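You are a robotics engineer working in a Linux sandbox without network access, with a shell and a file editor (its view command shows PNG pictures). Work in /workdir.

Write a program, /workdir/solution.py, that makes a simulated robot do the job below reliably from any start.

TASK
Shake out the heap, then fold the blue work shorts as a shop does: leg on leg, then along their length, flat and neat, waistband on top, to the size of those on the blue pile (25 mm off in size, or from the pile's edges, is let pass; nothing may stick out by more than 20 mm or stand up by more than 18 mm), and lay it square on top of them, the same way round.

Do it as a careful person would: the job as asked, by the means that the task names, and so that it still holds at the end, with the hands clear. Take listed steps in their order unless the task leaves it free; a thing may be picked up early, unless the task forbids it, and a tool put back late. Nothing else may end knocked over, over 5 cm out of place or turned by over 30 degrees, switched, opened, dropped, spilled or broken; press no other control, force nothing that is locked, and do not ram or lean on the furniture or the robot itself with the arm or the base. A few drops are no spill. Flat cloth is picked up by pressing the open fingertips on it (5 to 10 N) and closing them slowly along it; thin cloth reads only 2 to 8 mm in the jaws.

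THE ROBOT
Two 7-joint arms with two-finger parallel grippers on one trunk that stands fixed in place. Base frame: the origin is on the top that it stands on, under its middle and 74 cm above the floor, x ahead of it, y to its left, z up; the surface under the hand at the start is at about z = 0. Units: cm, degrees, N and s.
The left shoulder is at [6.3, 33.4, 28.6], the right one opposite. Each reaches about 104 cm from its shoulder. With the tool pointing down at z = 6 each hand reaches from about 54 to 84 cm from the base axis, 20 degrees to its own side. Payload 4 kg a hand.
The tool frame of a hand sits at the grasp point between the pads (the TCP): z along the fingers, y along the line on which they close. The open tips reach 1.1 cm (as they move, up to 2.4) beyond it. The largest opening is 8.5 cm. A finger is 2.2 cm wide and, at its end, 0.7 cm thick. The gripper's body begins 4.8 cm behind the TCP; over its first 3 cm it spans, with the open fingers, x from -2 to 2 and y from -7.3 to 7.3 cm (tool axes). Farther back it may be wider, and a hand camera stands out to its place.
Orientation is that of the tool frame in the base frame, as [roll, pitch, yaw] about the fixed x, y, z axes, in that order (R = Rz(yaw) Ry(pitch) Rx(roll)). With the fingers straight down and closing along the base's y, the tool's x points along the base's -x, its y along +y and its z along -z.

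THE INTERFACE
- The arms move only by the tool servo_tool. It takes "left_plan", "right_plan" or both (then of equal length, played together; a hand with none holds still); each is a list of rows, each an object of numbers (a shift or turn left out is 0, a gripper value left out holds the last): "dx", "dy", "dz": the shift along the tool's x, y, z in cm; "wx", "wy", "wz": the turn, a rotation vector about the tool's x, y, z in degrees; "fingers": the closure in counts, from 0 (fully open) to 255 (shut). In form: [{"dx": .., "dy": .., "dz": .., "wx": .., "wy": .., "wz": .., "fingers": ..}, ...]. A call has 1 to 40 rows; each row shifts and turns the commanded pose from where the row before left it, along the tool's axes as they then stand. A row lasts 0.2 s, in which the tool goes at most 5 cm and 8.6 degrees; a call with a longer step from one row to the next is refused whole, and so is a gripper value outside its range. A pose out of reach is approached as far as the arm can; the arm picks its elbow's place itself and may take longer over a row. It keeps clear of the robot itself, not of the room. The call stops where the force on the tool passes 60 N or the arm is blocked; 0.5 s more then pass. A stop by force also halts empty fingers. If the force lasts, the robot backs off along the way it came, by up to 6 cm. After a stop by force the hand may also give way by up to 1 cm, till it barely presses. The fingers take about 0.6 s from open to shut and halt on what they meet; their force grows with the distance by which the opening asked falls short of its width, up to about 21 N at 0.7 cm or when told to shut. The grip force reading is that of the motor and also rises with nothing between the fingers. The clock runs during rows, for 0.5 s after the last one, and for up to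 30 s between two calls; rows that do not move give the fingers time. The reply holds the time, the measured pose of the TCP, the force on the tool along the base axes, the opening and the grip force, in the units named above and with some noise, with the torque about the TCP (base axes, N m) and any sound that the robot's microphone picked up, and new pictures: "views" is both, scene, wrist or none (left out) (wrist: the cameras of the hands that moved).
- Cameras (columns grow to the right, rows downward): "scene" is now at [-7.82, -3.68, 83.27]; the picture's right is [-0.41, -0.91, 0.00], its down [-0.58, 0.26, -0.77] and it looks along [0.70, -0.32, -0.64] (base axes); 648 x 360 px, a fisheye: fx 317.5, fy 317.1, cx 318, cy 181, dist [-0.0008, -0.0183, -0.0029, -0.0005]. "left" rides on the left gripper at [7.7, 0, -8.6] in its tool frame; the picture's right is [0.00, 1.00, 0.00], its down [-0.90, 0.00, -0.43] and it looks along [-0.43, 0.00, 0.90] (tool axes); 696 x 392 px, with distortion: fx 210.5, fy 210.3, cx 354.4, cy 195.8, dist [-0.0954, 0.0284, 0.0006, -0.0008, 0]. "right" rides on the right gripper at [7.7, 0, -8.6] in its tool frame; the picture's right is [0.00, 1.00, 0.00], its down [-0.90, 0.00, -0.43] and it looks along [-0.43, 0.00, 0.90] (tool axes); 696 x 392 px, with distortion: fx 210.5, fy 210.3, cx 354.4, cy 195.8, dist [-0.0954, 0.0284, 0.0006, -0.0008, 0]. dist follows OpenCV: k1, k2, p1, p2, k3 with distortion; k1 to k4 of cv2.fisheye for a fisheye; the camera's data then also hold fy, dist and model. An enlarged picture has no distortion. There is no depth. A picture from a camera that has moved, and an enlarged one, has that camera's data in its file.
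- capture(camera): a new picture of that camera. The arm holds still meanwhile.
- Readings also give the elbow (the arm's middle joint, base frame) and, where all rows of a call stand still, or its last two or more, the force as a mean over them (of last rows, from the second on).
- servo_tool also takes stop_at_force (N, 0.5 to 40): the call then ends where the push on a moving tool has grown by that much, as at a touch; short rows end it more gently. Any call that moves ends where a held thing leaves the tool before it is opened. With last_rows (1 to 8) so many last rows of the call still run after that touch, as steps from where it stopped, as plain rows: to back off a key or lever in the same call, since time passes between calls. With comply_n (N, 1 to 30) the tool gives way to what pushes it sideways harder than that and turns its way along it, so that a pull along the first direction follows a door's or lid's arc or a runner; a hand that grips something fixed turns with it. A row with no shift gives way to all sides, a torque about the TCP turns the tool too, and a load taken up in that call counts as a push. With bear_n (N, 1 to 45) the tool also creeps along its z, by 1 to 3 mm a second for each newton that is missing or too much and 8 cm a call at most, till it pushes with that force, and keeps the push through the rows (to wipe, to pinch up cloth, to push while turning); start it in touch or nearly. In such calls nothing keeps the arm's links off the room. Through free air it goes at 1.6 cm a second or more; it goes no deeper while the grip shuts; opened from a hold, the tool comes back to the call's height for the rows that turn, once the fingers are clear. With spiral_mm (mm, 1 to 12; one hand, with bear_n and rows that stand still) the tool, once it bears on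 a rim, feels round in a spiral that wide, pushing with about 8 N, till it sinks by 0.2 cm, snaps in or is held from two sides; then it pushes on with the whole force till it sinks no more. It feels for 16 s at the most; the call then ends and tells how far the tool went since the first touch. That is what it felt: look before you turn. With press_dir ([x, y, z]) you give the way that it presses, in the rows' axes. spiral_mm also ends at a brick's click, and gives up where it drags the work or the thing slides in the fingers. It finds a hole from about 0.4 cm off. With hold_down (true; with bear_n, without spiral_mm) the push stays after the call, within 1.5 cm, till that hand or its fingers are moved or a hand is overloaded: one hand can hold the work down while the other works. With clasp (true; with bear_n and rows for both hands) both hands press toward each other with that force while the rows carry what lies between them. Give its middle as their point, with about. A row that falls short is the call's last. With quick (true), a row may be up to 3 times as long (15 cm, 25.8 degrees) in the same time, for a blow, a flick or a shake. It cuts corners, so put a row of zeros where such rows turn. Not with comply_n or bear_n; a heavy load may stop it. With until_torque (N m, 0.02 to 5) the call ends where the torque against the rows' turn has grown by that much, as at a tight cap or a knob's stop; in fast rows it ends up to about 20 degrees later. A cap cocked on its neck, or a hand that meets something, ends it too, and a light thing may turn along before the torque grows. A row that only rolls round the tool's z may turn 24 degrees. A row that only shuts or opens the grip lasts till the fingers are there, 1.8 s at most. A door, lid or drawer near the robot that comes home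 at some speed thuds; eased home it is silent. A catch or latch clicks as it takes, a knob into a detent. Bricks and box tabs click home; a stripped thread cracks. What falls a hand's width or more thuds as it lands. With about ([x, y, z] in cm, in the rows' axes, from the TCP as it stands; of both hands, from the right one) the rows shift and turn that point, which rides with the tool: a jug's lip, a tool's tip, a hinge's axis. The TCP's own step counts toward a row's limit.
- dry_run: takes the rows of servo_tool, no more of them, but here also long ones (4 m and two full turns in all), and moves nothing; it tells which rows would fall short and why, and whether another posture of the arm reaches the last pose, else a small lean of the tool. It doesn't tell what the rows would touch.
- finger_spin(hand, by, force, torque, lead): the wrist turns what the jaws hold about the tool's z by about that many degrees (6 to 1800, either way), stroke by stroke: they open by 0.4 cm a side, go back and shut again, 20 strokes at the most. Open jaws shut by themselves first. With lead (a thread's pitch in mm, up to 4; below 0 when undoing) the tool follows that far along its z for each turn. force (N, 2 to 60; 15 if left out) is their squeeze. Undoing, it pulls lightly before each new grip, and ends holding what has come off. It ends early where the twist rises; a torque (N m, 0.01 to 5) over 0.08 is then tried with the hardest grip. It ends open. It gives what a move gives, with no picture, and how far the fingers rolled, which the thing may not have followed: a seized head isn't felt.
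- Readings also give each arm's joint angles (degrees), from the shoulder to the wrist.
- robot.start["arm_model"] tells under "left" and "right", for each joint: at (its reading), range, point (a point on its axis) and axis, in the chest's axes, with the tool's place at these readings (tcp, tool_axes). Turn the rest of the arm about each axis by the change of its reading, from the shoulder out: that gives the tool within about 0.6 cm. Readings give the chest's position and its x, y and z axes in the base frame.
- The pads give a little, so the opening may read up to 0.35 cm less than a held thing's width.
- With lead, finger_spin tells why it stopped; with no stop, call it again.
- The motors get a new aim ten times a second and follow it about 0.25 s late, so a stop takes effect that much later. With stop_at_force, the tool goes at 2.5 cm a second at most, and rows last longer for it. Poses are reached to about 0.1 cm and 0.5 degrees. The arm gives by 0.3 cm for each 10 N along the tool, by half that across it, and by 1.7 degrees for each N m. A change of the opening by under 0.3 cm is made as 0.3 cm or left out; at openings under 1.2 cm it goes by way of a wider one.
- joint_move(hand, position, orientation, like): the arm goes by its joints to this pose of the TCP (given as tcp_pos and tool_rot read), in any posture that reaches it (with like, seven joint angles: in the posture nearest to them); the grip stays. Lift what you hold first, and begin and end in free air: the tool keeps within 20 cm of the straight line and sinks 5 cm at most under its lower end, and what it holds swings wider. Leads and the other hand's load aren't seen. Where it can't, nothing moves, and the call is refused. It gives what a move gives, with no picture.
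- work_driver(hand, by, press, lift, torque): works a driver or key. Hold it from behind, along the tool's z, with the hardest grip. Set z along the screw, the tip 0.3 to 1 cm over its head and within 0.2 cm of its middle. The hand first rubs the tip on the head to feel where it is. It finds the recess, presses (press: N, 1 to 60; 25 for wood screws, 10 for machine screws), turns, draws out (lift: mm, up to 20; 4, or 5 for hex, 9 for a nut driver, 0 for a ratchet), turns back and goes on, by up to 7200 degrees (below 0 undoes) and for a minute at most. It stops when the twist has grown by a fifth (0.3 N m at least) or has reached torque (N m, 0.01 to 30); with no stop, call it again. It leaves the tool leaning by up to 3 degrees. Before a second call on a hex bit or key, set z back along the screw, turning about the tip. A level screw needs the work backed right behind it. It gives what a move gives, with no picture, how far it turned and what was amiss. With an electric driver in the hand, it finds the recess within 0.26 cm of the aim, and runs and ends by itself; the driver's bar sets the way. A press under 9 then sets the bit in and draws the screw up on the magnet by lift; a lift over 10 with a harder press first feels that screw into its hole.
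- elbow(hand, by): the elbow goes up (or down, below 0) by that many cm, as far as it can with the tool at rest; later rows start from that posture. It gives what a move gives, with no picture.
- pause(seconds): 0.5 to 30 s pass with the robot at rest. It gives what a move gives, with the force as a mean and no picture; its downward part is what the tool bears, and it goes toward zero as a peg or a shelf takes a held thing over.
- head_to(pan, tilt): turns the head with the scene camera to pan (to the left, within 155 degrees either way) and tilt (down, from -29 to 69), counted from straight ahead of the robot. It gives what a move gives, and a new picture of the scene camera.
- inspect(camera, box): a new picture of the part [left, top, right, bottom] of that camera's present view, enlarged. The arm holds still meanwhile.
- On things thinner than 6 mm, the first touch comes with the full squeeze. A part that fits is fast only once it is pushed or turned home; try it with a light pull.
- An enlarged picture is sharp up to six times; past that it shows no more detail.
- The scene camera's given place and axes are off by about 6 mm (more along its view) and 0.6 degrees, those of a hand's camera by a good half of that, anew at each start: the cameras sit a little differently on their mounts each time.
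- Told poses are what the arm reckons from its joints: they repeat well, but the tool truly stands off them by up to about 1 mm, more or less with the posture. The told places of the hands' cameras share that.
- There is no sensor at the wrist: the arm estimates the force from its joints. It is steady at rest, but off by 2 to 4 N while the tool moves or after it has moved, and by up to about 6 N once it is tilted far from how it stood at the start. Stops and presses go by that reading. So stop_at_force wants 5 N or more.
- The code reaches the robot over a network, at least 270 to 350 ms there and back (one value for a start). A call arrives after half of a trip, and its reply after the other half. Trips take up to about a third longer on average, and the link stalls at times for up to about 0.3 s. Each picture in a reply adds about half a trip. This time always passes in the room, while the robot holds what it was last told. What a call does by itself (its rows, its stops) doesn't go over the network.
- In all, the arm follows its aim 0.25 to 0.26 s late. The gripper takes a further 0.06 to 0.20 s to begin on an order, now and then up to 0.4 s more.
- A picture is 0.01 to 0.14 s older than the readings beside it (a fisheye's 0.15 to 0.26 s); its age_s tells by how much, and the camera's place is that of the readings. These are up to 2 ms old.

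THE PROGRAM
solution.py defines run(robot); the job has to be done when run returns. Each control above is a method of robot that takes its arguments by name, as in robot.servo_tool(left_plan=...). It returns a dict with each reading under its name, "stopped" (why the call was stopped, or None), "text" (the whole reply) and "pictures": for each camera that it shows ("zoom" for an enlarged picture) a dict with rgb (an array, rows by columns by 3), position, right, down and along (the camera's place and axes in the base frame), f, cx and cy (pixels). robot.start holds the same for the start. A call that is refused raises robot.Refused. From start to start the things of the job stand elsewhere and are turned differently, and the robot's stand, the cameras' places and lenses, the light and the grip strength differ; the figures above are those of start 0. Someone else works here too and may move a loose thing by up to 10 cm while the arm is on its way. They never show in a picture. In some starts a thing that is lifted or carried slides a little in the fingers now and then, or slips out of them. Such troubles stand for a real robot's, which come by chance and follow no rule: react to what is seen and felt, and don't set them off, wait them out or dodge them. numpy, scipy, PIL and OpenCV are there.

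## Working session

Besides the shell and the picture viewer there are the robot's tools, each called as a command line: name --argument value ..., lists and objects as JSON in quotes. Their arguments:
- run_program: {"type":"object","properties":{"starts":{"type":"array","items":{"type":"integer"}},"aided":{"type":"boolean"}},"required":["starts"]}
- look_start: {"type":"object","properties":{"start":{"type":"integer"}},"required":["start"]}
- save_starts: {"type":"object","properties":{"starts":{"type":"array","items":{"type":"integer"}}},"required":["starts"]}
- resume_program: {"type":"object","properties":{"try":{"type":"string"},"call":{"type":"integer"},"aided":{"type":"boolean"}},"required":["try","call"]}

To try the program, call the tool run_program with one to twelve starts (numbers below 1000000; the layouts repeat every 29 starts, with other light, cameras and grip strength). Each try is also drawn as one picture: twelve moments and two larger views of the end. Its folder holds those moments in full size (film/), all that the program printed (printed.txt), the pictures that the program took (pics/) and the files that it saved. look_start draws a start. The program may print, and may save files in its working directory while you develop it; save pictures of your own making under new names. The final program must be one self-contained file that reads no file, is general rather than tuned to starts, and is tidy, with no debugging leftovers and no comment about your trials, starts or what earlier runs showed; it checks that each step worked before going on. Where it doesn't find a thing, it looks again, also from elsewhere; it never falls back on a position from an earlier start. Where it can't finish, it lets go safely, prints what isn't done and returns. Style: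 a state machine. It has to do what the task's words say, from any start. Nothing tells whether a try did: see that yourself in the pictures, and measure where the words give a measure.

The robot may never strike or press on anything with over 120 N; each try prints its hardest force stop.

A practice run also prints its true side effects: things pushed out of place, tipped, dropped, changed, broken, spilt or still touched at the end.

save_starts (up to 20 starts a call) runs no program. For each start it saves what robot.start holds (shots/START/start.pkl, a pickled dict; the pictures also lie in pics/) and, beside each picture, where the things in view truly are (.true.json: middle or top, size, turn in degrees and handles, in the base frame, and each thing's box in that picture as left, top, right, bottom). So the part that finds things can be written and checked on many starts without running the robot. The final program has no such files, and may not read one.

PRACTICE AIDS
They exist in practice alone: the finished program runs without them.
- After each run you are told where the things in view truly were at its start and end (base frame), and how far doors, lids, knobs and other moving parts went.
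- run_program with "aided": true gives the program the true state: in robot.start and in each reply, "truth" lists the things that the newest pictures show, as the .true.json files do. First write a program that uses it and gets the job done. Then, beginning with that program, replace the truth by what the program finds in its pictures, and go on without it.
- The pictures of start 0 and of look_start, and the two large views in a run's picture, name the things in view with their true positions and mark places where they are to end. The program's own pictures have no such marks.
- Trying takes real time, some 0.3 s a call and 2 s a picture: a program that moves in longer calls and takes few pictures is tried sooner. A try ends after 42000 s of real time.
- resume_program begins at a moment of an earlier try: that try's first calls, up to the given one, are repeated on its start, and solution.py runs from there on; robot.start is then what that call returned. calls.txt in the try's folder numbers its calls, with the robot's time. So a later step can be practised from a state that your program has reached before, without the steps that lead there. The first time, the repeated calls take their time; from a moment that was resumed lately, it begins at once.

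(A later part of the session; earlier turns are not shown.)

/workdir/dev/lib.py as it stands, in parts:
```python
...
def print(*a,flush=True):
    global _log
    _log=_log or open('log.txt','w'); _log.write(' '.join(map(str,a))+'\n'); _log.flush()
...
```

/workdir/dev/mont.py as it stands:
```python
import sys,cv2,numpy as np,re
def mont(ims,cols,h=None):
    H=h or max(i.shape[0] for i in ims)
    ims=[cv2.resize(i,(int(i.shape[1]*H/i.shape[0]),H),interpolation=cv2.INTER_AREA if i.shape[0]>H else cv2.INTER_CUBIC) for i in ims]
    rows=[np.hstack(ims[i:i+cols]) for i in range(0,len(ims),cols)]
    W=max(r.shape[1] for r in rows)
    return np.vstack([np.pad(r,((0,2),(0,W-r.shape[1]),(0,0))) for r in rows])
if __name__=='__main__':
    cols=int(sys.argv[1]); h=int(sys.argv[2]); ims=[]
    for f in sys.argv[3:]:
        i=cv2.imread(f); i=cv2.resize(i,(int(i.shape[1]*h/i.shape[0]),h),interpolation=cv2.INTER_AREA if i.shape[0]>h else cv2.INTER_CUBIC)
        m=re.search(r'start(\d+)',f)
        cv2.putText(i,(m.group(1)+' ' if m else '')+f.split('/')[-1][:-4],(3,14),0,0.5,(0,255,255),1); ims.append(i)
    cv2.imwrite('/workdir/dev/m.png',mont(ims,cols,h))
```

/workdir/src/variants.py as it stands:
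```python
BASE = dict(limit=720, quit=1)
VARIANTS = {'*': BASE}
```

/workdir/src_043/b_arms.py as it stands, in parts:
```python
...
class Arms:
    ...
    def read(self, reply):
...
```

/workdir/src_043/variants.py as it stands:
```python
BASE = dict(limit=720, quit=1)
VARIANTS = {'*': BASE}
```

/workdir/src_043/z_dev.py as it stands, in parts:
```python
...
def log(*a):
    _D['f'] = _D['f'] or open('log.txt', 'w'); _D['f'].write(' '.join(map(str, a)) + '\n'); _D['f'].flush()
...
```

```bash
cd /workdir && grep -n -B8 -A3 "SETBACK a move was stopped" runs/043_start42/log.txt | cut -c1-330; echo; grep -n -B10 "SETBACK an arm" runs/043_start31/log.txt runs/043_start43/log.txt | cut -c1-900 | grep -v "   T " | tail -24
```

```text
123-FINAL placed own [[14.9, 4.3], [12.7, 7.5], [2.7, 12.5], [3.3, 11.4], [-14.4, 12.9]] z [3.3, 5.4, 4.4, 6.8] top 7.5 quad [[11.3, -13.6], [14.0, 6.9], [-14.7, 13.1], [-15.5, -10.3]]
124-== pat_flat
125-elbow left t 375.6 cpu 8092 | l [40.1,55.9,26.1,-0.0,-0.3,0.2] F[-1,0,0] w3.47 J[-70,23,-52,91,19,75,15] | r [40.0,-55.9,25.9,0.1,0.1,-0.1] F[-1,1,-1] w3.56 J[-31,15,4,93,-1,72,36]
126-  -> t 378.9 cpu 8094 | l [40.1,55.9,26.1,-0.0,-0.3,0.1] F[-1,1,-1] w3.47 J[-48,17,-19,92,6,73,28] | r [40.0,-55.9,25.9,0.1,0.1,-0.1] F[-1,1,-1] w3.56 J[-31,15,4,93,-1,72,36]
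127-show placed t 424.8 cpu 8553 | l [40.4,55.8,26.0,-0.3,-0.4,0.3] F[-1,2,-2] w2.48 J[-43,17,-13,92,4,72,29] | r [40.0,-55.9,25.8,0.1,0.1,0.0] F[0,1,1] w3.56 J[-31,15,4,93,-1,71,36]
128-   T [[42.7, 35.3, 3.4], [39.4, 32.9, 5.2], [33.4, 23.7, 3.8], [34.1, 24.4, 5.0]] neck [31.8, 5.6, 4.4] top 6.6 open 0.3 box [[60.4, 30.2], [40.2, 34.0], [31.6, 5.3], [55.0, 3.3]]
129-FINAL placed own [[15.1, 4.4], [12.5, 7.5], [2.9, 12.8], [3.7, 12.2], [-15.3, 13.2]] z [3.4, 5.2, 3.8, 5.0] top 6.6 quad [[11.3, -13.6], [13.7, 6.8], [-15.6, 13.3], [-15.9, -10.1]]
130-STOP stopped in row 23 (left hand): the force on the tool passed its limit at 68 N (the readings are from after the stop); the commanded pose is now the measured one
131:SETBACK a move was stopped: stopped in row 23 (left hand): the force on the tool passed its limit at 68 N (the readings are from after the stop); the commanded pose is now the measured one
132-setback t 452.1 cpu 8826 | l [45.8,30.1,3.7,-95.4,-0.1,-0.2] F[-1,0,7] w2.45 J[-20,39,-34,114,35,38,59] | r [40.0,-55.9,25.8,0.1,0.1,0.0] F[0,2,0] w3.56 J[-31,15,5,93,-1,71,36]
133-== recover
134-== take_heap

runs/043_start31/log.txt-72-  -> t 216.0 cpu 5932 | l [66.6,15.0,11.1,9.5,-0.0,0.1] F[-1,-1,-3] w0.6 J[20,52,7,56,-6,72,-23] | r [75.5,-36.0,11.1,10.0,2.2,-0.3] F[0,-2,0] w0.39 J[9,65,47,36,-42,86,26]
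runs/043_start31/log.txt-73-apex ['left', 'right'] ['left', 'right']
runs/043_start31/log.txt-74-SHORT 13.2 time: 220.9 | left_tcp_pos: [52.5, -17.12, 13.98] | left_tool_rot: [179.8, 0.2, 21.9] | left_ft_force: [-1.6, -1.3, 0.2] | left_wrist_torque: [0.17, -0.2, -0.02] | left_width: 5.95 | left_grip_force: 0.0 | left_joint angles: [49.6, 61.7, 10.0, 34.9, -9.1, 83.7, -65.7] | left_elbow: [30.5, 5.1, 48.41] | left hand out of reach, approached as far as the arm can: row 8 (row 8: the arm would meet the other arm; short by 1.7 cm and 1.0 degrees) | right_tcp_pos: [75.44, -36.02, 13.49] | right_tool_rot: [179.3, -2.1, 10.0] | right_ft_force: [0.9, -0.9, 0.0] | right_wrist_torque: [0.11, 0.13, -0.03] | right_width: 0.39 | right_grip_force: 40.4 | right_joint angles: [9.4, 65.1, 46.7, 36.6, -41.6, 85.9, 26.4] | right_elbow: [43.97, -27.5, 45.9] | left joints allow a turn about the tool's z of: [250.0, -120.0] | chest position: [-0.01, -0.01, 28.58] | chest axe
runs/043_start31/log.txt-75-elbow right t 220.9 cpu 6065 | l [52.5,-17.1,11.6,21.9,-0.1,-0.3] F[-2,-1,0] w5.95 J[50,62,10,35,-9,84,-66] | r [75.5,-36.0,11.1,10.0,2.2,-0.3] F[1,-1,0] w0.39 J[9,65,47,37,-42,86,26]
runs/043_start31/log.txt-76-  -> t 222.8 cpu 6113 | l [52.5,-17.1,11.6,21.9,-0.1,-0.3] F[-2,-1,0] w5.95 J[50,62,10,35,-9,84,-66] | r [75.5,-36.0,11.1,10.0,2.2,-0.3] F[1,-1,-1] w0.39 J[9,65,46,36,-41,86,26]
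runs/043_start31/log.txt-77-SHORT 13.1 time: 224.6 | left_tcp_pos: [52.42, -17.32, 14.0] | left_tool_rot: [179.8, 0.2, 21.9] | left_ft_force: [-0.1, 1.5, 0.3] | left_wrist_torque: [-0.16, 0.22, -0.07] | left_width: 6.01 | left_grip_force: 0.0 | left_joint angles: [49.7, 61.9, 10.0, 34.5, -9.1, 83.9, -65.9] | left_elbow: [30.38, 4.99, 48.29] | left hand out of reach, approached as far as the arm can: row 1 (row 1: the arm would meet the other arm; short by 7.1 cm and 3.0 degrees) | right_tcp_pos: [75.44, -36.02, 13.49] | right_tool_rot: [179.3, -2.1, 10.0] | right_ft_force: [1.9, -0.8, -0.6] | right_wrist_torque: [0.2, 0.29, -0.09] | right_width: 0.39 | right_grip_force: 39.9 | right_joint angles: [9.1, 64.9, 45.6, 36.6, -40.7, 85.6, 26.1] | right_elbow: [43.9, -27.6, 46.02] | left joints allow a turn about the tool's z of: [250.0, -120.0] | chest position: [-0.01, -0.01, 28.58] | chest a
runs/043_start31/log.txt-78-elbow right t 224.6 cpu 6158 | l [52.4,-17.3,11.6,21.9,-0.1,-0.3] F[0,2,0] w6.01 J[50,62,10,34,-9,84,-66] | r [75.5,-36.0,11.1,10.0,2.2,-0.3] F[2,-1,-1] w0.39 J[9,65,46,37,-41,86,26]
runs/043_start31/log.txt-79-  -> t 226.5 cpu 6208 | l [52.4,-17.3,11.6,21.9,-0.1,-0.3] F[0,2,0] w5.95 J[50,62,10,34,-9,84,-66] | r [75.5,-36.0,11.1,10.0,2.2,-0.3] F[2,0,1] w0.39 J[9,65,44,36,-40,86,26]
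runs/043_start31/log.txt-80-SHORT 13.1 time: 227.5 | left_tcp_pos: [52.43, -17.31, 13.99] | left_tool_rot: [179.8, 0.2, 21.9] | left_ft_force: [-0.1, 1.5, 0.4] | left_wrist_torque: [-0.16, 0.23, -0.07] | left_width: 5.95 | left_grip_force: 0.1 | left_joint angles: [49.7, 61.9, 10.0, 34.5, -9.1, 83.9, -65.9] | left_elbow: [30.38, 4.99, 48.29] | left hand out of reach, approached as far as the arm can: row 1 (row 1: the arm would meet the other arm; short by 5.6 cm and 1.0 degrees) | right_tcp_pos: [75.43, -36.03, 13.47] | right_tool_rot: [179.3, -2.1, 10.0] | right_ft_force: [1.5, 0.6, 1.0] | right_wrist_torque: [-0.09, 0.3, -0.03] | right_width: 0.39 | right_grip_force: 39.6 | right_joint angles: [8.9, 64.8, 44.5, 36.5, -39.7, 85.5, 25.8] | right_elbow: [43.91, -27.79, 46.1] | left joints allow a turn about the tool's z of: [250.0, -120.0] | chest position: [-0.01, -0.01, 28.58] | chest 
runs/043_start31/log.txt-81-SHORT 13.1 time: 228.5 | left_tcp_pos: [52.43, -17.31, 13.99] | left_tool_rot: [179.8, 0.2, 21.9] | left_ft_force: [-0.1, 1.5, 0.5] | left_wrist_torque: [-0.15, 0.22, -0.06] | left_width: 5.95 | left_grip_force: 0.0 | left_joint angles: [49.7, 61.9, 10.0, 34.5, -9.1, 83.9, -65.9] | left_elbow: [30.38, 4.99, 48.29] | left hand out of reach, approached as far as the arm can: row 1 (row 1: the arm would meet the other arm; short by 5.6 cm and 1.0 degrees) | right_tcp_pos: [75.43, -36.03, 13.47] | right_tool_rot: [179.3, -2.1, 10.0] | right_ft_force: [1.6, 0.6, 1.0] | right_wrist_torque: [-0.1, 0.31, -0.02] | right_width: 0.39 | right_grip_force: 39.9 | right_joint angles: [8.9, 64.8, 44.5, 36.5, -39.7, 85.5, 25.8] | right_elbow: [43.91, -27.79, 46.1] | left joints allow a turn about the tool's z of: [250.0, -120.0] | chest position: [-0.01, -0.01, 28.58] | chest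 
runs/043_start31/log.txt:82:SETBACK an arm can't get where it should
--
runs/043_start43/log.txt-122-  -> t 439.4 cpu 8748 | l [44.0,-10.4,11.5,12.6,0.1,0.1] F[-1,-2,-1] w6.05 J[20,68,-81,70,67,90,-100] | r [83.6,-22.2,11.2,29.8,16.9,2.1] F[-1,0,1] w0.48 J[19,66,44,37,-43,70,36]
runs/043_start43/log.txt-123-SHORT 11.1 time: 441.2 | left_tcp_pos: [43.86, -10.6, 13.78] | left_tool_rot: [-179.9, -0.1, 12.7] | left_ft_force: [0.0, -1.7, -0.4] | left_wrist_torque: [0.38, -0.06, -0.02] | left_width: 6.05 | left_grip_force: 0.0 | left_joint angles: [19.9, 68.6, -80.9, 69.8, 66.8, 89.4, -100.5] | left_elbow: [43.0, 20.8, 44.51] | left hand out of reach, approached as far as the arm can: row 1 (row 1: the arm would meet the other arm; short by 8.8 cm and 1.0 degrees) | right_tcp_pos: [82.89, -22.31, 13.48] | right_tool_rot: [173.3, -15.7, 30.7] | right_ft_force: [-1.2, 0.2, 0.9] | right_wrist_torque: [0.02, -0.07, 0.07] | right_width: 0.48 | right_grip_force: 33.4 | right_joint angles: [19.1, 65.7, 43.7, 36.8, -43.0, 69.6, 36.0] | right_elbow: [42.59, -21.1, 45.49] | left joints allow a turn about the tool's z of: [280.0, -30.0] | chest position: [-0.0, 0.0, 28.57] | che
runs/043_start43/log.txt-124-elbow left t 441.2 cpu 8771 | l [43.9,-10.6,11.4,12.7,0.1,0.1] F[0,-2,0] w6.05 J[20,69,-81,70,67,89,-100] | r [83.6,-22.2,11.2,29.8,16.9,2.1] F[-1,0,1] w0.48 J[19,66,44,37,-43,70,36]
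runs/043_start43/log.txt-125-  -> t 442.5 cpu 8785 | l [43.9,-10.6,11.4,12.7,0.1,0.1] F[0,-1,-1] w6.05 J[20,67,-78,70,64,87,-100] | r [83.6,-22.2,11.2,29.8,16.9,2.1] F[-1,0,1] w0.48 J[19,66,44,37,-43,70,36]
runs/043_start43/log.txt-126-SHORT 11.2 time: 443.6 | left_tcp_pos: [43.86, -10.59, 13.78] | left_tool_rot: [-179.9, 0.0, 12.7] | left_ft_force: [-0.3, -1.2, -0.9] | left_wrist_torque: [0.25, -0.16, -0.03] | left_width: 6.05 | left_grip_force: 0.0 | left_joint angles: [20.1, 66.9, -77.9, 69.9, 64.3, 87.4, -99.6] | left_elbow: [42.49, 20.69, 45.62] | left hand out of reach, approached as far as the arm can: row 1 (row 1: the arm would meet the other arm; short by 5.6 cm and 1.0 degrees) | right_tcp_pos: [82.89, -22.31, 13.48] | right_tool_rot: [173.3, -15.7, 30.7] | right_ft_force: [-1.2, 0.2, 0.9] | right_wrist_torque: [0.02, -0.07, 0.07] | right_width: 0.48 | right_grip_force: 32.6 | right_joint angles: [19.1, 65.7, 43.7, 36.8, -43.0, 69.6, 36.0] | right_elbow: [42.6, -20.99, 45.5] | left joints allow a turn about the tool's z of: [280.0, 0.0] | chest position: [-0.0, 0.0, 28.57] | ches
runs/043_start43/log.txt-127-elbow left t 443.6 cpu 8797 | l [43.9,-10.6,11.4,12.7,-0.0,0.1] F[0,-1,-1] w6.05 J[20,67,-78,70,64,87,-100] | r [83.6,-22.2,11.2,29.8,16.9,2.1] F[-1,0,1] w0.48 J[19,66,44,37,-43,70,36]
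runs/043_start43/log.txt-128-  -> t 444.8 cpu 8808 | l [43.9,-10.6,11.4,12.7,-0.0,0.1] F[0,-1,-1] w6.05 J[20,67,-78,70,64,87,-100] | r [83.6,-22.2,11.2,29.8,16.9,2.1] F[-1,0,1] w0.48 J[19,66,44,37,-43,70,36]
runs/043_start43/log.txt-129-SHORT 11.1 time: 445.8 | left_tcp_pos: [43.86, -10.6, 13.78] | left_tool_rot: [-179.9, 0.0, 12.7] | left_ft_force: [-0.3, -1.2, -0.8] | left_wrist_torque: [0.23, -0.17, -0.03] | left_width: 6.05 | left_grip_force: 0.2 | left_joint angles: [20.1, 66.9, -77.9, 69.9, 64.3, 87.4, -99.6] | left_elbow: [42.49, 20.69, 45.62] | left hand out of reach, approached as far as the arm can: row 1 (row 1: the arm would meet the other arm; short by 5.6 cm and 1.0 degrees) | right_tcp_pos: [82.89, -22.31, 13.47] | right_tool_rot: [173.3, -15.7, 30.7] | right_ft_force: [-1.3, 0.2, 0.9] | right_wrist_torque: [0.02, -0.07, 0.06] | right_width: 0.48 | right_grip_force: 32.7 | right_joint angles: [19.1, 65.7, 43.7, 36.8, -43.0, 69.6, 36.0] | right_elbow: [42.6, -20.99, 45.5] | left joints allow a turn about the tool's z of: [280.0, 0.0] | chest position: [-0.0, 0.0, 28.57] | chest
runs/043_start43/log.txt-130-elbow left t 445.8 cpu 8818 | l [43.9,-10.6,11.4,12.7,-0.0,0.1] F[0,-1,-1] w6.05 J[20,67,-78,70,64,87,-100] | r [83.6,-22.2,11.2,29.8,16.9,2.1] F[-1,0,1] w0.48 J[19,66,44,37,-43,70,36]
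runs/043_start43/log.txt-131-  -> t 447.0 cpu 8829 | l [43.9,-10.6,11.4,12.7,-0.0,0.1] F[0,-1,-1] w6.05 J[20,67,-78,70,64,87,-100] | r [83.6,-22.2,11.2,29.8,16.9,2.1] F[-1,0,1] w0.48 J[19,66,44,37,-43,70,36]
runs/043_start43/log.txt:132:SETBACK an arm can't get where it should
```

```bash
cd /workdir && grep -n -A7 "^fold " runs/043_start41/log.txt | cut -c1-1000 | grep -v "   T " | sed 's/| left_wrist_torque[^|]*//; s/| right_wrist_torque[^|]*//' | cut -c1-760 | head -30; grep "^plan" runs/043_start*/log.txt | cut -c10-200; cat dev/plan.py
```

```text
89:fold [26.2  1.6] [45.1 28.2] 0.08
90-STOP stopped in row 14 (left hand): the arm was blocked (arm near the other arm); the commanded pose is now the measured one
91-SETBACK a move was stopped: stopped in row 14 (left hand): the arm was blocked (arm near the other arm); the commanded pose is now the measured one
92-setback t 286.0 cpu 6709 | l [51.9,-15.2,14.0,19.3,15.1,6.1] F[-1,-1,-1] w5.18 J[60,53,16,53,4,70,-72] | r [30.1,-35.5,13.9,19.4,-11.5,-4.8] F[-1,2,0] w5.18 J[-1,13,-1,124,6,54,15]
93-== recover
94-== take_heap
95-heap right [ 55.5 -41. ] area 1053 t 299.2 cpu 6727 | l [40.0,56.0,26.0,-0.1,0.1,0.2] F[1,1,0] w5.18 J[-35,15,-1,93,0,72,34] | r [40.0,-56.0,26.0,0.1,0.2,0.0] F[-1,1,0] w4.9 J[-35,15,-1,93,0,72,34]
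96-pinch t 312.3 cpu 6998 | l [40.0,56.0,26.0,-0.1,0.1,0.2] F[1,1,-1] w5.18 J[-35,15,-1,93,0,72,34] | r [55.5,-41.1,0.5,-9.3,-0.4,-0.0] F[0,0,7] w0.72 J[-10,46,-1,94,1,40,-1]
--
217:fold [27.1  0.3] [46.  28.6] 0.067
218-SHORT 11.3 time: 651.5 | left_tcp_pos: [48.95, -22.04, 14.49] | left_tool_rot: [178.3, -9.9, 27.4] | left_ft_force: [0.8, 0.4, -0.4] | left_width: 5.18 | left_grip_force: 0.0 | left_joint angles: [59.2, 61.3, 11.2, 35.8, -0.2, 80.1, -81.3] | left_elbow: [25.4, 1.51, 48.71] | left hand out of reach, approached as far as the arm can: row 14 (row 14: the arm would meet the other arm; short by 2.3 cm and 1.0 degrees) | right_tcp_pos: [30.07, -33.18, 14.43] | right_tool_rot: [-179.9, 11.9, 27.6] | right_ft_force: [-0.4, 1.0, 0.9] | right_width: 5.29 | right_grip_force: 0.1 | right_joint angles: [11.0, 14.1, 7.1, 127.6, 3.9, 49.4, 20.9] | right_elbow: [16.3, -31.6, 69.4] | left joints allow a turn about the tool's z of: [270.0, -100.0] | right joints a
219-SHORT 9.5 time: 653.4 | left_tcp_pos: [48.63, -22.48, 12.81] | left_tool_rot: [178.7, -9.7, 27.4] | left_ft_force: [0.6, 0.8, 0.4] | left_width: 5.18 | left_grip_force: 0.1 | left_joint angles: [59.5, 62.7, 11.1, 35.7, -0.4, 79.3, -81.9] | left_elbow: [25.5, 1.0, 47.7] | left hand out of reach, approached as far as the arm can: row 1 (row 1: the arm would meet the other arm; short by 7.2 cm and 2.0 degrees) | right_tcp_pos: [29.99, -33.15, 6.01] | right_tool_rot: [-179.9, 11.9, 28.1] | right_ft_force: [-2.2, 1.7, 0.6] | right_width: 5.29 | right_grip_force: 0.1 | right_joint angles: [10.1, 27.3, 6.4, 133.4, 3.5, 30.4, 20.8] | right_elbow: [25.2, -30.09, 65.9] | left joints allow a turn about the tool's z of: [270.0, -100.0] | right joints allow a
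220-SHORT 5.0 time: 654.7 | left_tcp_pos: [48.27, -23.29, 8.35] | left_tool_rot: [179.1, -10.0, 27.8] | left_ft_force: [1.0, 0.6, -0.6] | left_width: 5.18 | left_grip_force: 0.1 | left_joint angles: [60.3, 66.3, 11.3, 36.1, -0.5, 76.1, -83.6] | left_elbow: [25.6, -0.3, 45.4] | left hand out of reach, approached as far as the arm can: row 2 (row 2: the arm would meet the other arm; short by 4.8 cm and 1.0 degrees) | right_tcp_pos: [30.0, -33.21, 3.46] | right_tool_rot: [179.6, 12.2, 28.0] | right_ft_force: [-2.0, 0.8, 1.6] | right_width: 5.29 | right_grip_force: 0.1 | right_joint angles: [10.6, 32.0, 6.7, 134.3, 3.8, 24.9, 19.8] | right_elbow: [28.1, -29.39, 64.19] | left joints allow a turn about the tool's z of: [270.0, -100.0] | right joints allow 
221-SHORT 3.9 time: 655.9 | left_tcp_pos: [48.16, -23.49, 7.32] | left_tool_rot: [179.6, -10.2, 27.8] | left_ft_force: [0.7, 0.3, -0.3] | left_width: 5.18 | left_grip_force: 0.0 | left_joint angles: [60.6, 67.6, 11.4, 35.0, -0.4, 76.3, -83.9] | left_elbow: [25.6, -0.7, 44.5] | left hand out of reach, approached as far as the arm can: row 1 (row 1: the arm would meet the other arm; short by 4.0 cm and 1.0 degrees) | right_tcp_pos: [30.11, -33.21, 3.49] | right_tool_rot: [-179.9, 11.9, 28.0] | right_ft_force: [-1.9, 0.6, 1.3] | right_width: 5.29 | right_grip_force: 0.0 | right_joint angles: [9.6, 31.9, 6.1, 134.2, 3.5, 25.0, 20.6] | right_elbow: [28.06, -29.82, 64.3] | left joints allow a turn about the tool's z of: [270.0, -90.0] | right joints allow 
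222-pinch t 660.2 cpu 10805 | l [49.0,-23.0,1.9,27.7,9.2,4.4] F[0,1,-1] w0.0 J[60,70,11,37,0,73,-84] | r [29.6,-33.5,0.8,27.9,-10.4,-5.3] F[-1,2,11] w0.76 J[9,33,6,134,3,24,21]
223-SHORT 81.4 time: 667.2 | left_tcp_pos: [49.01, -23.04, 10.6] | left_tool_rot: [178.5, -10.3, 28.0] | left_ft_force: [1.7, 1.6, -0.4] | left_width: 5.18 | left_grip_force: 0.0 | left_joint angles: [73.1, 75.7, 80.8, 36.4, -65.5, 90.4, -64.5] | left_elbow: [18.91, -5.91, 38.28] | left hand out of reach, approached as far as the arm can: row 3 (row 3: the arm would meet the other arm; short by 5.2 cm and 2.0 degrees) | right_tcp_pos: [30.02, -33.19, 16.21] | right_tool_rot: [-179.9, 11.7, 28.0] | right_ft_force: [-1.7, 1.0, -0.7] | right_width: 5.18 | right_grip_force: 0.0 | right_joint angles: [10.0, 11.6, 5.8, 126.2, 4.3, 53.1, 20.9] | right_elbow: [14.5, -32.1, 69.81] | left joints allow a turn about the tool's z of: [240.0, -110.0] | right joint
224-elbow left t 667.2 cpu 10876 | l [49.4,-22.9,8.2,27.9,9.8,3.5] F[2,2,0] w5.18 J[73,76,81,36,-66,90,-64] | r [29.6,-33.4,13.9,28.0,-10.4,-5.4] F[-2,1,-1] w5.18 J[10,12,6,126,4,53,21]
--
228:fold [27.1  0.3] [46.  28.6] 0.067
229-SHORT 12.2 time: 680.0 | left_tcp_pos: [48.11, -21.75, 15.11] | left_tool_rot: [178.6, -9.7, 27.0] | left_ft_force: [1.3, 1.0, -0.8] | left_width: 5.8 | left_grip_force: 0.1 | left_joint angles: [64.6, 60.7, 28.4, 38.5, -15.6, 80.6, -75.4] | left_elbow: [22.39, 0.01, 48.91] | left hand out of reach, approached as far as the arm can: row 14 (row 14: the arm would meet the other arm; short by 3.6 cm and 2.0 degrees) | right_tcp_pos: [31.29, -32.43, 14.34] | right_tool_rot: [179.8, 9.1, 27.8] | right_ft_force: [-3.1, 0.6, -0.6] | right_width: 5.8 | right_grip_force: 0.0 | right_joint angles: [9.6, 13.7, 5.0, 127.6, 3.6, 47.1,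 20.5] | right_elbow: [16.0, -31.9, 69.41] | left joints allow a turn about the tool's z of: [100.0, -100.0] | right joints al
230-SHORT 12.2 time: 681.7 | left_tcp_pos: [48.12, -21.73, 15.08] | left_tool_rot: [178.6, -9.7, 27.1] | left_ft_force: [1.3, 1.2, -0.9] | left_width: 5.8 | left_grip_force: 0.0 | left_joint angles: [64.6, 60.8, 28.4, 38.5, -15.6, 80.6, -75.4] | left_elbow: [22.39, 0.01, 48.91] | left hand out of reach, approached as far as the arm can: row 1 (row 1: the arm would meet the other arm; short by 3.6 cm and 2.0 degrees) | right_tcp_pos: [31.21, -32.42, 14.48] | right_tool_rot: [-179.8, 8.9, 27.9] | right_ft_force: [-0.8, 1.7, -0.5] | right_width: 5.8 | right_grip_force: 0.1 | right_joint angles: [9.1, 13.4, 4.9, 127.7, 3.0, 47.2, 21.4] | right_elbow: [15.81, -32.0, 69.5] | left joints allow a turn about the tool's z of: [130.0, -100.0] | right joints all
231-SHORT 11.5 time: 682.7 | left_tcp_pos: [47.91, -21.96, 14.46] | left_tool_rot: [178.6, -9.7, 27.0] | left_ft_force: [1.0, 0.6, -0.2] | left_width: 5.8 | left_grip_force: 0.0 | left_joint angles: [64.9, 61.1, 28.3, 38.9, -15.6, 80.0, -75.7] | left_elbow: [22.29, -0.2, 48.59] | left hand out of reach, approached as far as the arm can: row 1 (row 1: the arm would meet the other arm; short by 4.3 cm and 1.0 degrees) | right_tcp_pos: [31.2, -32.53, 10.17] | right_tool_rot: [-179.7, 9.0, 27.8] | right_ft_force: [-1.5, 1.8, 1.0] | right_width: 5.8 | right_grip_force: 0.0 | right_joint angles: [8.6, 19.8, 4.8, 131.0, 2.9, 37.6, 21.4] | right_elbow: [20.2, -31.38, 68.2] | left joints allow a turn about the tool's z of: [270.0, -110.0] | right joints allow
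232-SHORT 9.5 time: 683.9 | left_tcp_pos: [47.69, -22.58, 12.59] | left_tool_rot: [179.1, -9.9, 27.5] | left_ft_force: [1.4, 0.7, 0.8] | left_width: 5.8 | left_grip_force: 0.0 | left_joint angles: [65.1, 63.3, 28.3, 37.6, -15.7, 79.7, -77.1] | left_elbow: [22.41, -1.01, 47.19] | left hand out of reach, approached as far as the arm can: row 1 (row 1: the arm would meet the other arm; short by 2.6 cm and 1.0 degrees) | right_tcp_pos: [31.12, -32.49, 8.08] | right_tool_rot: [179.7, 9.1, 28.3] | right_ft_force: [-2.2, 2.4, 1.0] | right_width: 5.8 | right_grip_force: 0.1 | right_joint angles: [9.3, 23.0, 4.9, 132.6, 3.6, 32.7, 20.5] | right_elbow: [22.39, -30.89, 67.3] | left joints allow a turn about the tool's z of: [270.0, -100.0] | right joints allow 
233-SETBACK an arm can't get where it should
234-setback t 683.9 cpu 10889 | l [48.1,-22.4,10.2,27.4,9.2,3.8] F[1,1,1] w5.8 J[65,63,28,38,-16,80,-77] | r [30.8,-32.7,5.7,28.3,-7.9,-4.6] F[-2,2,1] w5.8 J[9,23,5,133,4,33,20]
235-== recover
start31/log.txt:plan left ([29.0, -12.0], 80.0, 1.5) ([36.0, -2.0], -40.0, 1.7) ([71.0, -10.0], 10.0, 0.0) ([28.0, -2.0], -5.0, 3.0) ([20.0, -14.0], -35.0, 0.5)
start32/log.txt:plan left ([29.0, -12.0], 70.0, 1.2) ([32.0, 2.0], -50.0, 1.5) ([76.0, -16.0], 0.0, 0.0) ([26.0, 8.0], -35.0, 2.3) ([20.0, -14.0], -35.0, 0.4)
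start34/log.txt:plan left ([29.0, -15.0], 80.0, 1.5) ([36.0, -2.0], -40.0, 1.7) ([76.0, -16.0], 0.0, 0.0) ([26.0, 8.0], -25.0, 2.6) ([20.0, -14.0], -30.0, 0.2)
start36/log.txt:plan left ([28.0, -16.0], 80.0, 2.1) ([40.0, -4.0], -40.0, 1.9) ([68.0, -6.0], 15.0, 1.1) ([28.0, -2.0], -10.0, 3.5) ([20.0, -15.0], -35.0, 1.2)
start41/log.txt:plan left ([30.0, -32.0], 90.0, 3.5) ([28.0, 20.0], -80.0, 2.4) ([66.0, -16.0], 10.0, 1.8) ([32.0, 10.0], -75.0, 8.1) ([14.0, -15.0], -55.0, 16.6)
start42/log.txt:plan left ([29.0, -26.0], 40.0, 2.8) ([38.0, -3.0], -50.0, 2.1) ([68.0, -4.0], 25.0, 3.9) ([18.0, -3.0], -5.0, 6.3) ([18.0, -15.0], -35.0, 1.8)
start43/log.txt:plan left ([29.0, -18.0], 80.0, 2.0) ([36.0, -2.0], -40.0, 1.7) ([70.0, -4.0], 20.0, 0.7) ([26.0, -2.0], -5.0, 3.0) ([22.0, -12.0], -35.0, 0.6)
start44/log.txt:plan left ([29.0, -12.0], 80.0, 1.5) ([36.0, -2.0], -40.0, 1.7) ([71.0, -6.0], 15.0, 0.1) ([28.0, 3.0], -15.0, 2.7) ([20.0, -14.0], -30.0, 0.2)
start46/log.txt:plan left ([29.0, -12.0], 70.0, 1.2) ([36.0, -2.0], -40.0, 1.7) ([71.0, -9.0], 10.0, 0.2) ([26.0, 8.0], -25.0, 2.9) ([20.0, -14.0], -30.0, 0.4)
start49/log.txt:plan left ([28.0, -20.0], 80.0, 5.6) ([29.0, 26.0], -80.0, 2.1) ([65.0, -24.0], 10.0, 3.4) ([34.0, 4.0], -80.0, 13.0) ([14.0, 22.0], -65.0, 18.1)
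start51/log.txt:plan right ([29.0, -21.0], 70.0, 1.7) ([30.0, 3.0], -70.0, 1.0) ([70.0, -24.0], 5.0, 0.0) ([23.0, -12.0], 25.0, 3.1) ([28.0, -21.0], 25.0, 2.7)
start54/log.txt:plan right ([29.0, -8.0], 70.0, 1.0) ([32.0, 14.0], -90.0, 2.4) ([74.0, 14.0], -25.0, 4.6) ([28.0, -3.0], 45.0, 3.9) ([42.0, -16.0], 45.0, 0.1)
import sys,pickle,time; sys.path.insert(0,'/workdir/dev'); import lay
exec(open('/workdir/solution.py').read())
def log(*a): print(st,*a)
class E: pass
def mkeye(st):
    e=E(); T=lay.TB.get(st,np.array([(-20,-40),(lay.PL[st][0]+19,-40),(lay.PL[st][0]+19,40),(-20,40.)])); e.wide={'position':np.array([-8,0,83.])}
    limbs=[]
    for h in HANDS:
        s=SIDE[h]; top=shoulder(h); el=np.array([18,42*s,68.]); w=np.array([40,56*s,59.]); t=np.array([40,56*s,28.])
        limbs+=[(top*[1,1,0],top,6),(top,el,7),(el,w,6),(w,t,5.5)]
    hid=shadow(e.wide,limbs,0)|((GRID[...,0]<12)&(abs(GRID[...,1])<40)); tb=filled(T); e.on_wood=depth(tb); e.in_sight=depth(tb&~hid)
    e.pile=lay.PL[st][:2],lay.PL[st][2]; sh=placed(FOLDED,*e.pile); e.pile_mask=grown(filled(sh)|filled(cast(e.wide,lifted(sh,3.2),0)),1.5); e.off_pile=-depth(e.pile_mask); e.room=np.minimum(e.in_sight,e.off_pile); lay.TB[st]=T
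    return e
if __name__=='__main__':
  ims=[]
  for st in map(int,sys.argv[1:]):
    e=mkeye(st); t=time.time(); p=Plan(e); im=cv2.resize(lay.base(st),None,fx=1.5,fy=1.5)
    def P(pts,s,col,closed=True): cv2.polylines(im,[(lay.px(placed(pts,s.origin,s.angle))*1.5).astype('i4')],closed,col,1,cv2.LINE_AA)
    for h in HANDS: P([(8,3),(0,0),(8,-3),(0,0),(50,0)],p.tail[h],(90,90,90),False)
    P([(0,26),(-32,19),(-32,-19),(0,-26)],p.pair,(0,0,255),False); P([(-44,26),(-44,-26)],p.pair,(120,120,255),False)
    P([(0,19),(26,27),(45,29),(45,4),(26,0),(45,-4),(45,-29),(26,-27),(0,-19)],p.open,(255,0,200)); P(HALVED,p.halved,(0,110,0))
    ims.append(im)
  print(time.time()-t)
  while len(ims)%4: ims.append(ims[0]*0)
  cv2.imwrite('/workdir/dev/m.png',np.vstack([np.hstack(ims[i:i+4]) for i in range(0,len(ims),4)]))
```

```bash
cd /workdir && grep -n -A12 "^== lay_open" runs/043_start32/log.txt | cut -c1-260 | head -30; python3 - <<'E'
import glob,re,numpy as np
W=[]
for f in glob.glob('/workdir/runs/04[23]_start*/log.txt'):
    L=open(f).read().split('\n'); st=''
    for l in L:
        if l.startswith('=='): st=l[3:]
        if l.startswith('pinch'):
            for h,p,F,w in re.findall(r'\| ([lr]) \[([^]]*)\] F\[([^]]*)\] w([\d.]+)',l):
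                z=float(p.split(',')[2]); fz=int(F.split(',')[2])
                if z<4.5 and (float(w)>1.15 or fz<3) and st!='close_gap': print(f[14:26],st,h,p,F,w)
E
cd runs; python3 ../dev/mont.py 4 330 043_start31/v*_halved.jpg 043_start36/v*_halved.jpg 043_start43/v31_halved.jpg 043_start32/v2[0-2]*
```

```text
202:== lay_open
203-pinch t 590.2 cpu 10472 | l [45.9,-1.6,0.3,-90.1,0.8,0.1] F[2,1,1] w1.45 J[40,48,-2,89,3,42,47] | r [45.7,-33.1,0.3,89.4,0.8,-0.0] F[0,0,4] w0.68 J[0,37,1,117,-1,25,91]
204-whang t 596.5 cpu 10497 | l [75.6,-7.1,52.9,-124.7,44.9,-26.1] F[-2,0,3] w1.63 J[28,36,-6,34,4,58,93] | r [56.8,-34.0,52.9,54.8,16.8,-0.2] F[0,1,1] w1.48 J[2,20,8,38,-4,106,58]
205-   T [[70.0, -45.9, -3.7], [73.1, 8.4, 4.0], [38.3, 2.4, 0.7], [36.8, -24.5, 1.1]] neck [40.5, -7.6, 0.2] top 5.4 open 0.56 box [[71.2, -46.4], [73.8, 9.5], [38.3, 2.4], [36.7, -25.2]]
206-== check_open
207-band 18.9
208-  width 27.1 turns [77. 75.] off 30 whole False
209-show open t 608.1 cpu 10507 | l [40.0,55.9,26.0,-0.1,-0.0,-0.1] F[2,1,0] w4.05 J[-14,16,27,94,-8,72,42] | r [40.0,-56.0,25.9,-0.2,-0.2,-0.1] F[-2,0,2] w4.0 J[-9,17,33,94,-9,72,44]
210-   T [[70.0, -45.9, -3.7], [73.1, 8.4, 4.0], [38.3, 2.4, 0.7], [36.8, -24.5, 1.1]] neck [40.5, -7.6, 0.2] top 5.4 open 0.56 box [[71.2, -46.4], [73.8, 9.5], [38.3, 2.4], [36.7, -25.2]]
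211-SETBACK the waistband isn't where it was laid
212-setback t 608.1 cpu 10507 | l [40.0,55.9,26.0,-0.1,-0.0,-0.1] F[2,1,0] w4.05 J[-14,16,27,94,-8,72,42] | r [40.0,-56.0,25.9,-0.2,-0.2,-0.1] F[-2,0,2] w4.0 J[-9,17,33,94,-9,72,44]
213-== recover
214-== take_heap
042_start4/l take_cross_fold l 59.2,-9.9,0.4,48.1,0.7,-0.7 1,1,9 1.2
042_start16/ lay_open r 16.0,-4.6,0.3,52.6,-0.1,0.1 1,-2,7 1.25
043_start41/ take_cross_fold l 49.0,-23.0,1.9,27.7,9.2,4.4 0,1,-1 0.0
042_start18/ take_cross_fold l 58.2,-10.0,0.6,46.9,0.4,-0.6 1,0,1 1.44
042_start18/ take_cross_fold r 42.6,-25.9,0.5,47.2,0.1,-0.1 0,0,3 2.28
043_start32/ lay_open l 45.9,-1.6,0.3,-90.1,0.8,0.1 2,1,1 1.45
042_start1/l take_middle r 58.8,-11.2,0.4,-30.1,0.2,-0.1 1,-2,7 1.19
042_start1/l lay_open l 29.3,5.1,0.3,-70.8,0.5,0.2 1,-1,8 1.16
043_start42/ take_apex r 64.3,-34.7,-0.2,54.0,-0.1,0.1 0,0,0 4.0
```

View /workdir/dev/m.png

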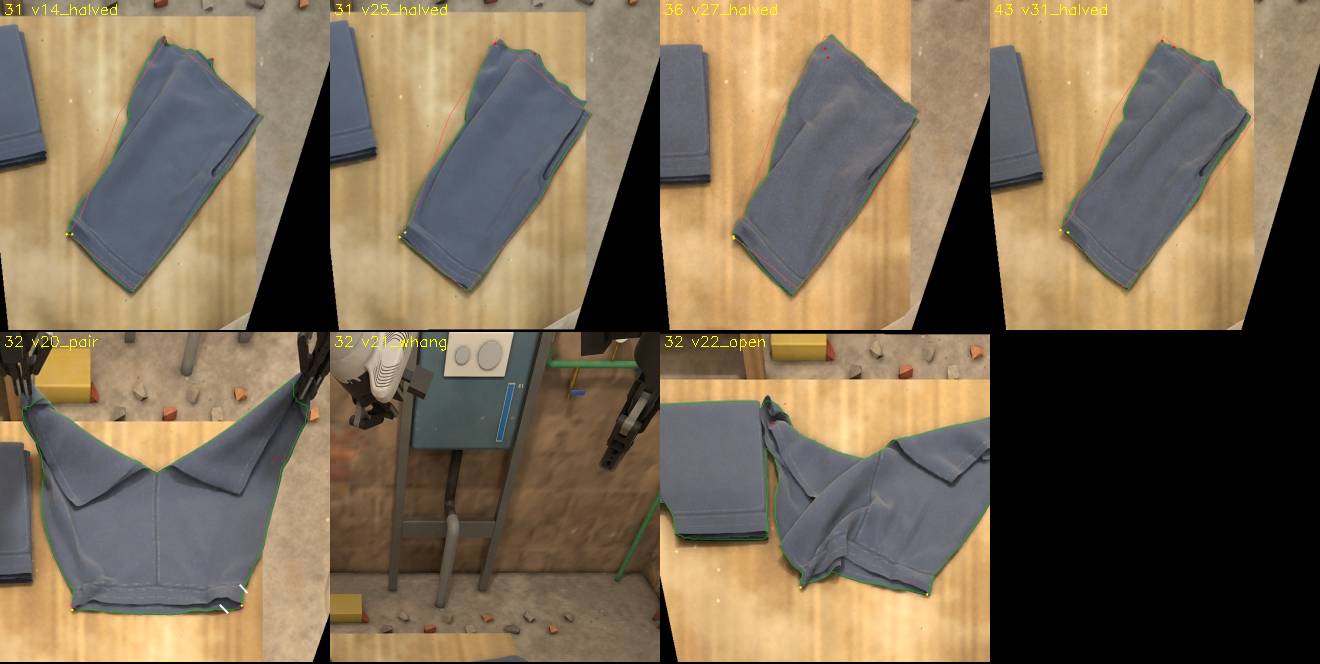

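```bash
cd /workdir && for v in 037 039 042 043; do echo $v; grep -n "^HALVED_PATH" src_$v/d_job.py; done; grep -n -A30 "def take_middle" src_042/d_job.py; cat src_042/variants.py; cd runs; python3 ../dev/mont.py 5 265 043_start31/v13* 043_start31/v24* 043_start36/v26* 043_start43/v30* 043_start34/v10*  043_start44/v14* 043_start46/v*hhang* 043_start42/v*hhang* 043_start43/v07* 043_start44/v34*
```

```text
037
11:HALVED_PATH = [(33, 28), (20, 22.5), (9, 13.5), (4.5, 5.5)]
039
11:HALVED_PATH = [(33, 28), (20, 22.5), (9, 13.5), (4.5, 5.5), (0, 1.3)]
042
11:HALVED_PATH = [(33, 28), (20, 22.5), (9, 13.5), (4.5, 5.5), (0, 1.3)]
043
11:HALVED_PATH = [(31, 32), (27, 27), (20, 22.5), (9, 13.5), (4.5, 5.5), (0, 1.3)]
266:    def take_middle(self):
267-        """Pinches the middle of the waistband with one hand, and both legs' inner hems with the other."""
268-        lying, waist_hand, (u, v) = self.lying, self.plan.waist_hand, self.hem
269-        more = 0.7 * self.regrips
270-        grips = {waist_hand: Grip(lying.at(2.0 + more, 0), lying.angle, 4.5 + more),
271-                 OTHER[waist_hand]: Grip(lying.at(u - more, v), lying.angle,
272-                                         np.clip(self.gap + VAR['hstrip'] + more, 5.5, 8.5))}
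273-        if self.arms.grasp(choose_yaws(grips, endwise(self.plan.halved.at, 0, waist_hand)), TWO_HEMS):
274-            self.regrips = 0
275-            return self.lay_halved
276-        self.regrips += 1
277-        if self.regrips > 2:
278-            raise Setback("one hand can't get hold of both legs")
279-        return self.check_open
280-
281-    def lay_halved(self):
282-        """Hangs the shorts by their middle line, so that leg meets leg, and lays them flat."""
283-        arms, spot = self.arms, self.plan.halved
284-        hold = Hold(arms, arms.span() + VAR['hstretch'])
285-        hold.carry(endwise(spot.at, HALVED_PATH[0][0] - 10, self.plan.waist_hand), 38)
286-        note('carried')  #DEV
287-        arms.shake(stroke=7)
288-        side_look(self, 'hhang')  #DEV
289-        if not arms.thickness_within(TWO_HEMS):
290-            raise Setback("a leg slipped out of the fingers")
291-        way = heading(spot.angle - 90)
292-        hold.lay(spot.at(LENGTH / 2 - 0.5, 2), way, HALVED_PATH)
293-        hold.release(4.5 * way, 3.5)
294-        arms.withdraw()
295-        return self.check_halved
296-
BASE = dict(limit=600, quit=1, hstretch=0.7, hfit=0.13, hseam=1.9, hstrip=5.2, fshake=5, pat=0.15)
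VARIANTS = {'*': BASE}
```

View /workdir/dev/m.png

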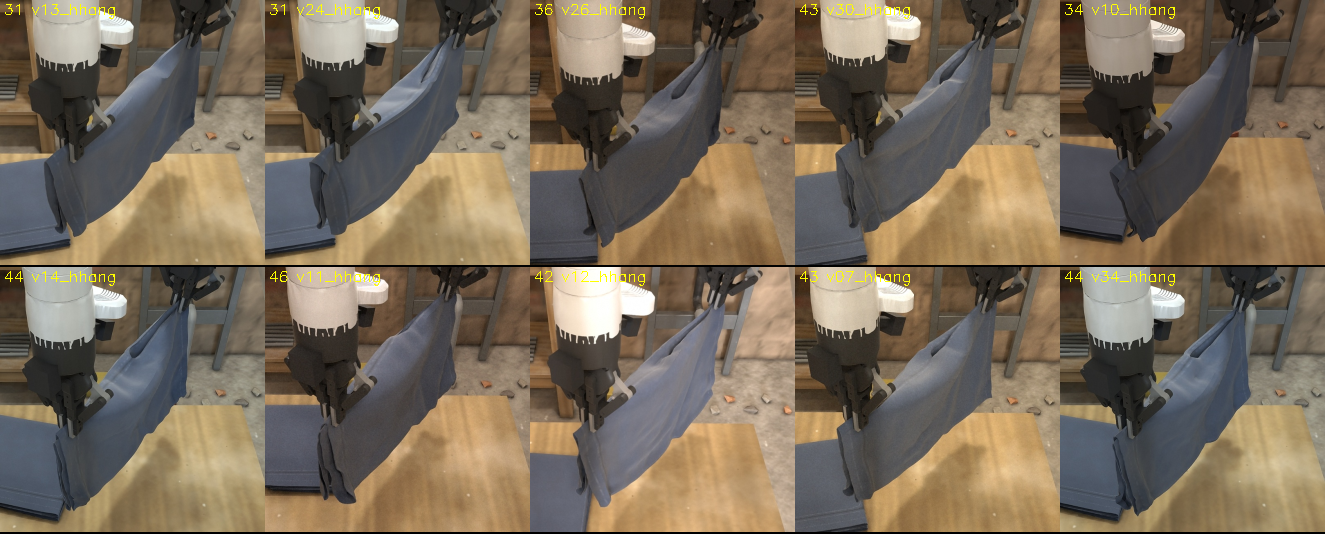

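```bash
cd /workdir && grep -n -B12 -A3 "SETBACK a move" runs/043_start46/log.txt | cut -c1-250; grep -n "^pile" runs/043_start46/log.txt; cd runs; python3 ../dev/mont.py 2 420 043_start46/v02* 043_start46/v03*
```

```text
25-== take_apex
26-apex ['right', 'left'] ['right']
27-pinch t 107.6 cpu 2348 | l [66.8,14.8,11.0,10.0,0.1,-0.4] F[0,-1,0] w0.49 J[25,54,22,56,-18,74,-16] | r [56.5,-35.1,0.6,20.4,0.4,-0.4] F[0,-3,10] w0.76 J[-17,49,-25,94,28,43,0]
28-== lay_pair
29-span 54.0
30-== check_pair
31-band 34.7
32-  width 36.9 turns [45. 68.] off -14 whole True
33-show pair t 122.9 cpu 2905 | l [66.6,16.8,11.1,10.2,0.0,-0.1] F[1,-1,1] w0.43 J[22,52,18,58,-15,72,-17] | r [75.5,-34.6,10.9,9.7,1.9,0.0] F[-2,0,1] w0.52 J[-5,63,-15,34,14,82,6]
34-   T [[68.9, 17.4, 9.5], [74.5, -34.7, 11.0], [42.7, -25.7, 0.3], [45.1, 11.5, 1.2]] neck [43.0, -6.8, 0.4] top 14.6 open 0.59 box [[76.5, -36.9], [70.1, 20.1], [44.4, 11.5], [42.7, -25.7]]
35-== lay_open
36-STOP stopped in row 12 (left hand): the force on the tool passed its limit at 82 N (the readings are from after the stop); the commanded pose is now the measured one
37:SETBACK a move was stopped: stopped in row 12 (left hand): the force on the tool passed its limit at 82 N (the readings are from after the stop); the commanded pose is now the measured one
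38-setback t 128.8 cpu 3021 | l [48.0,9.4,3.2,-94.6,0.1,0.5] F[-2,-2,1] w4.84 J[26,42,-6,98,7,41,59] | r [45.1,-23.6,2.7,86.0,-0.6,-0.1] F[1,0,1] w4.64 J[-8,40,-30,113,33,37,42]
39-== recover
40-== take_heap
6:pile 0.072 [62.4 20.4] 90.0
7:pile 0.113 [62.4 19.8] 89.2
107:pile 0.109 [62.4 19.8] 89.4
```

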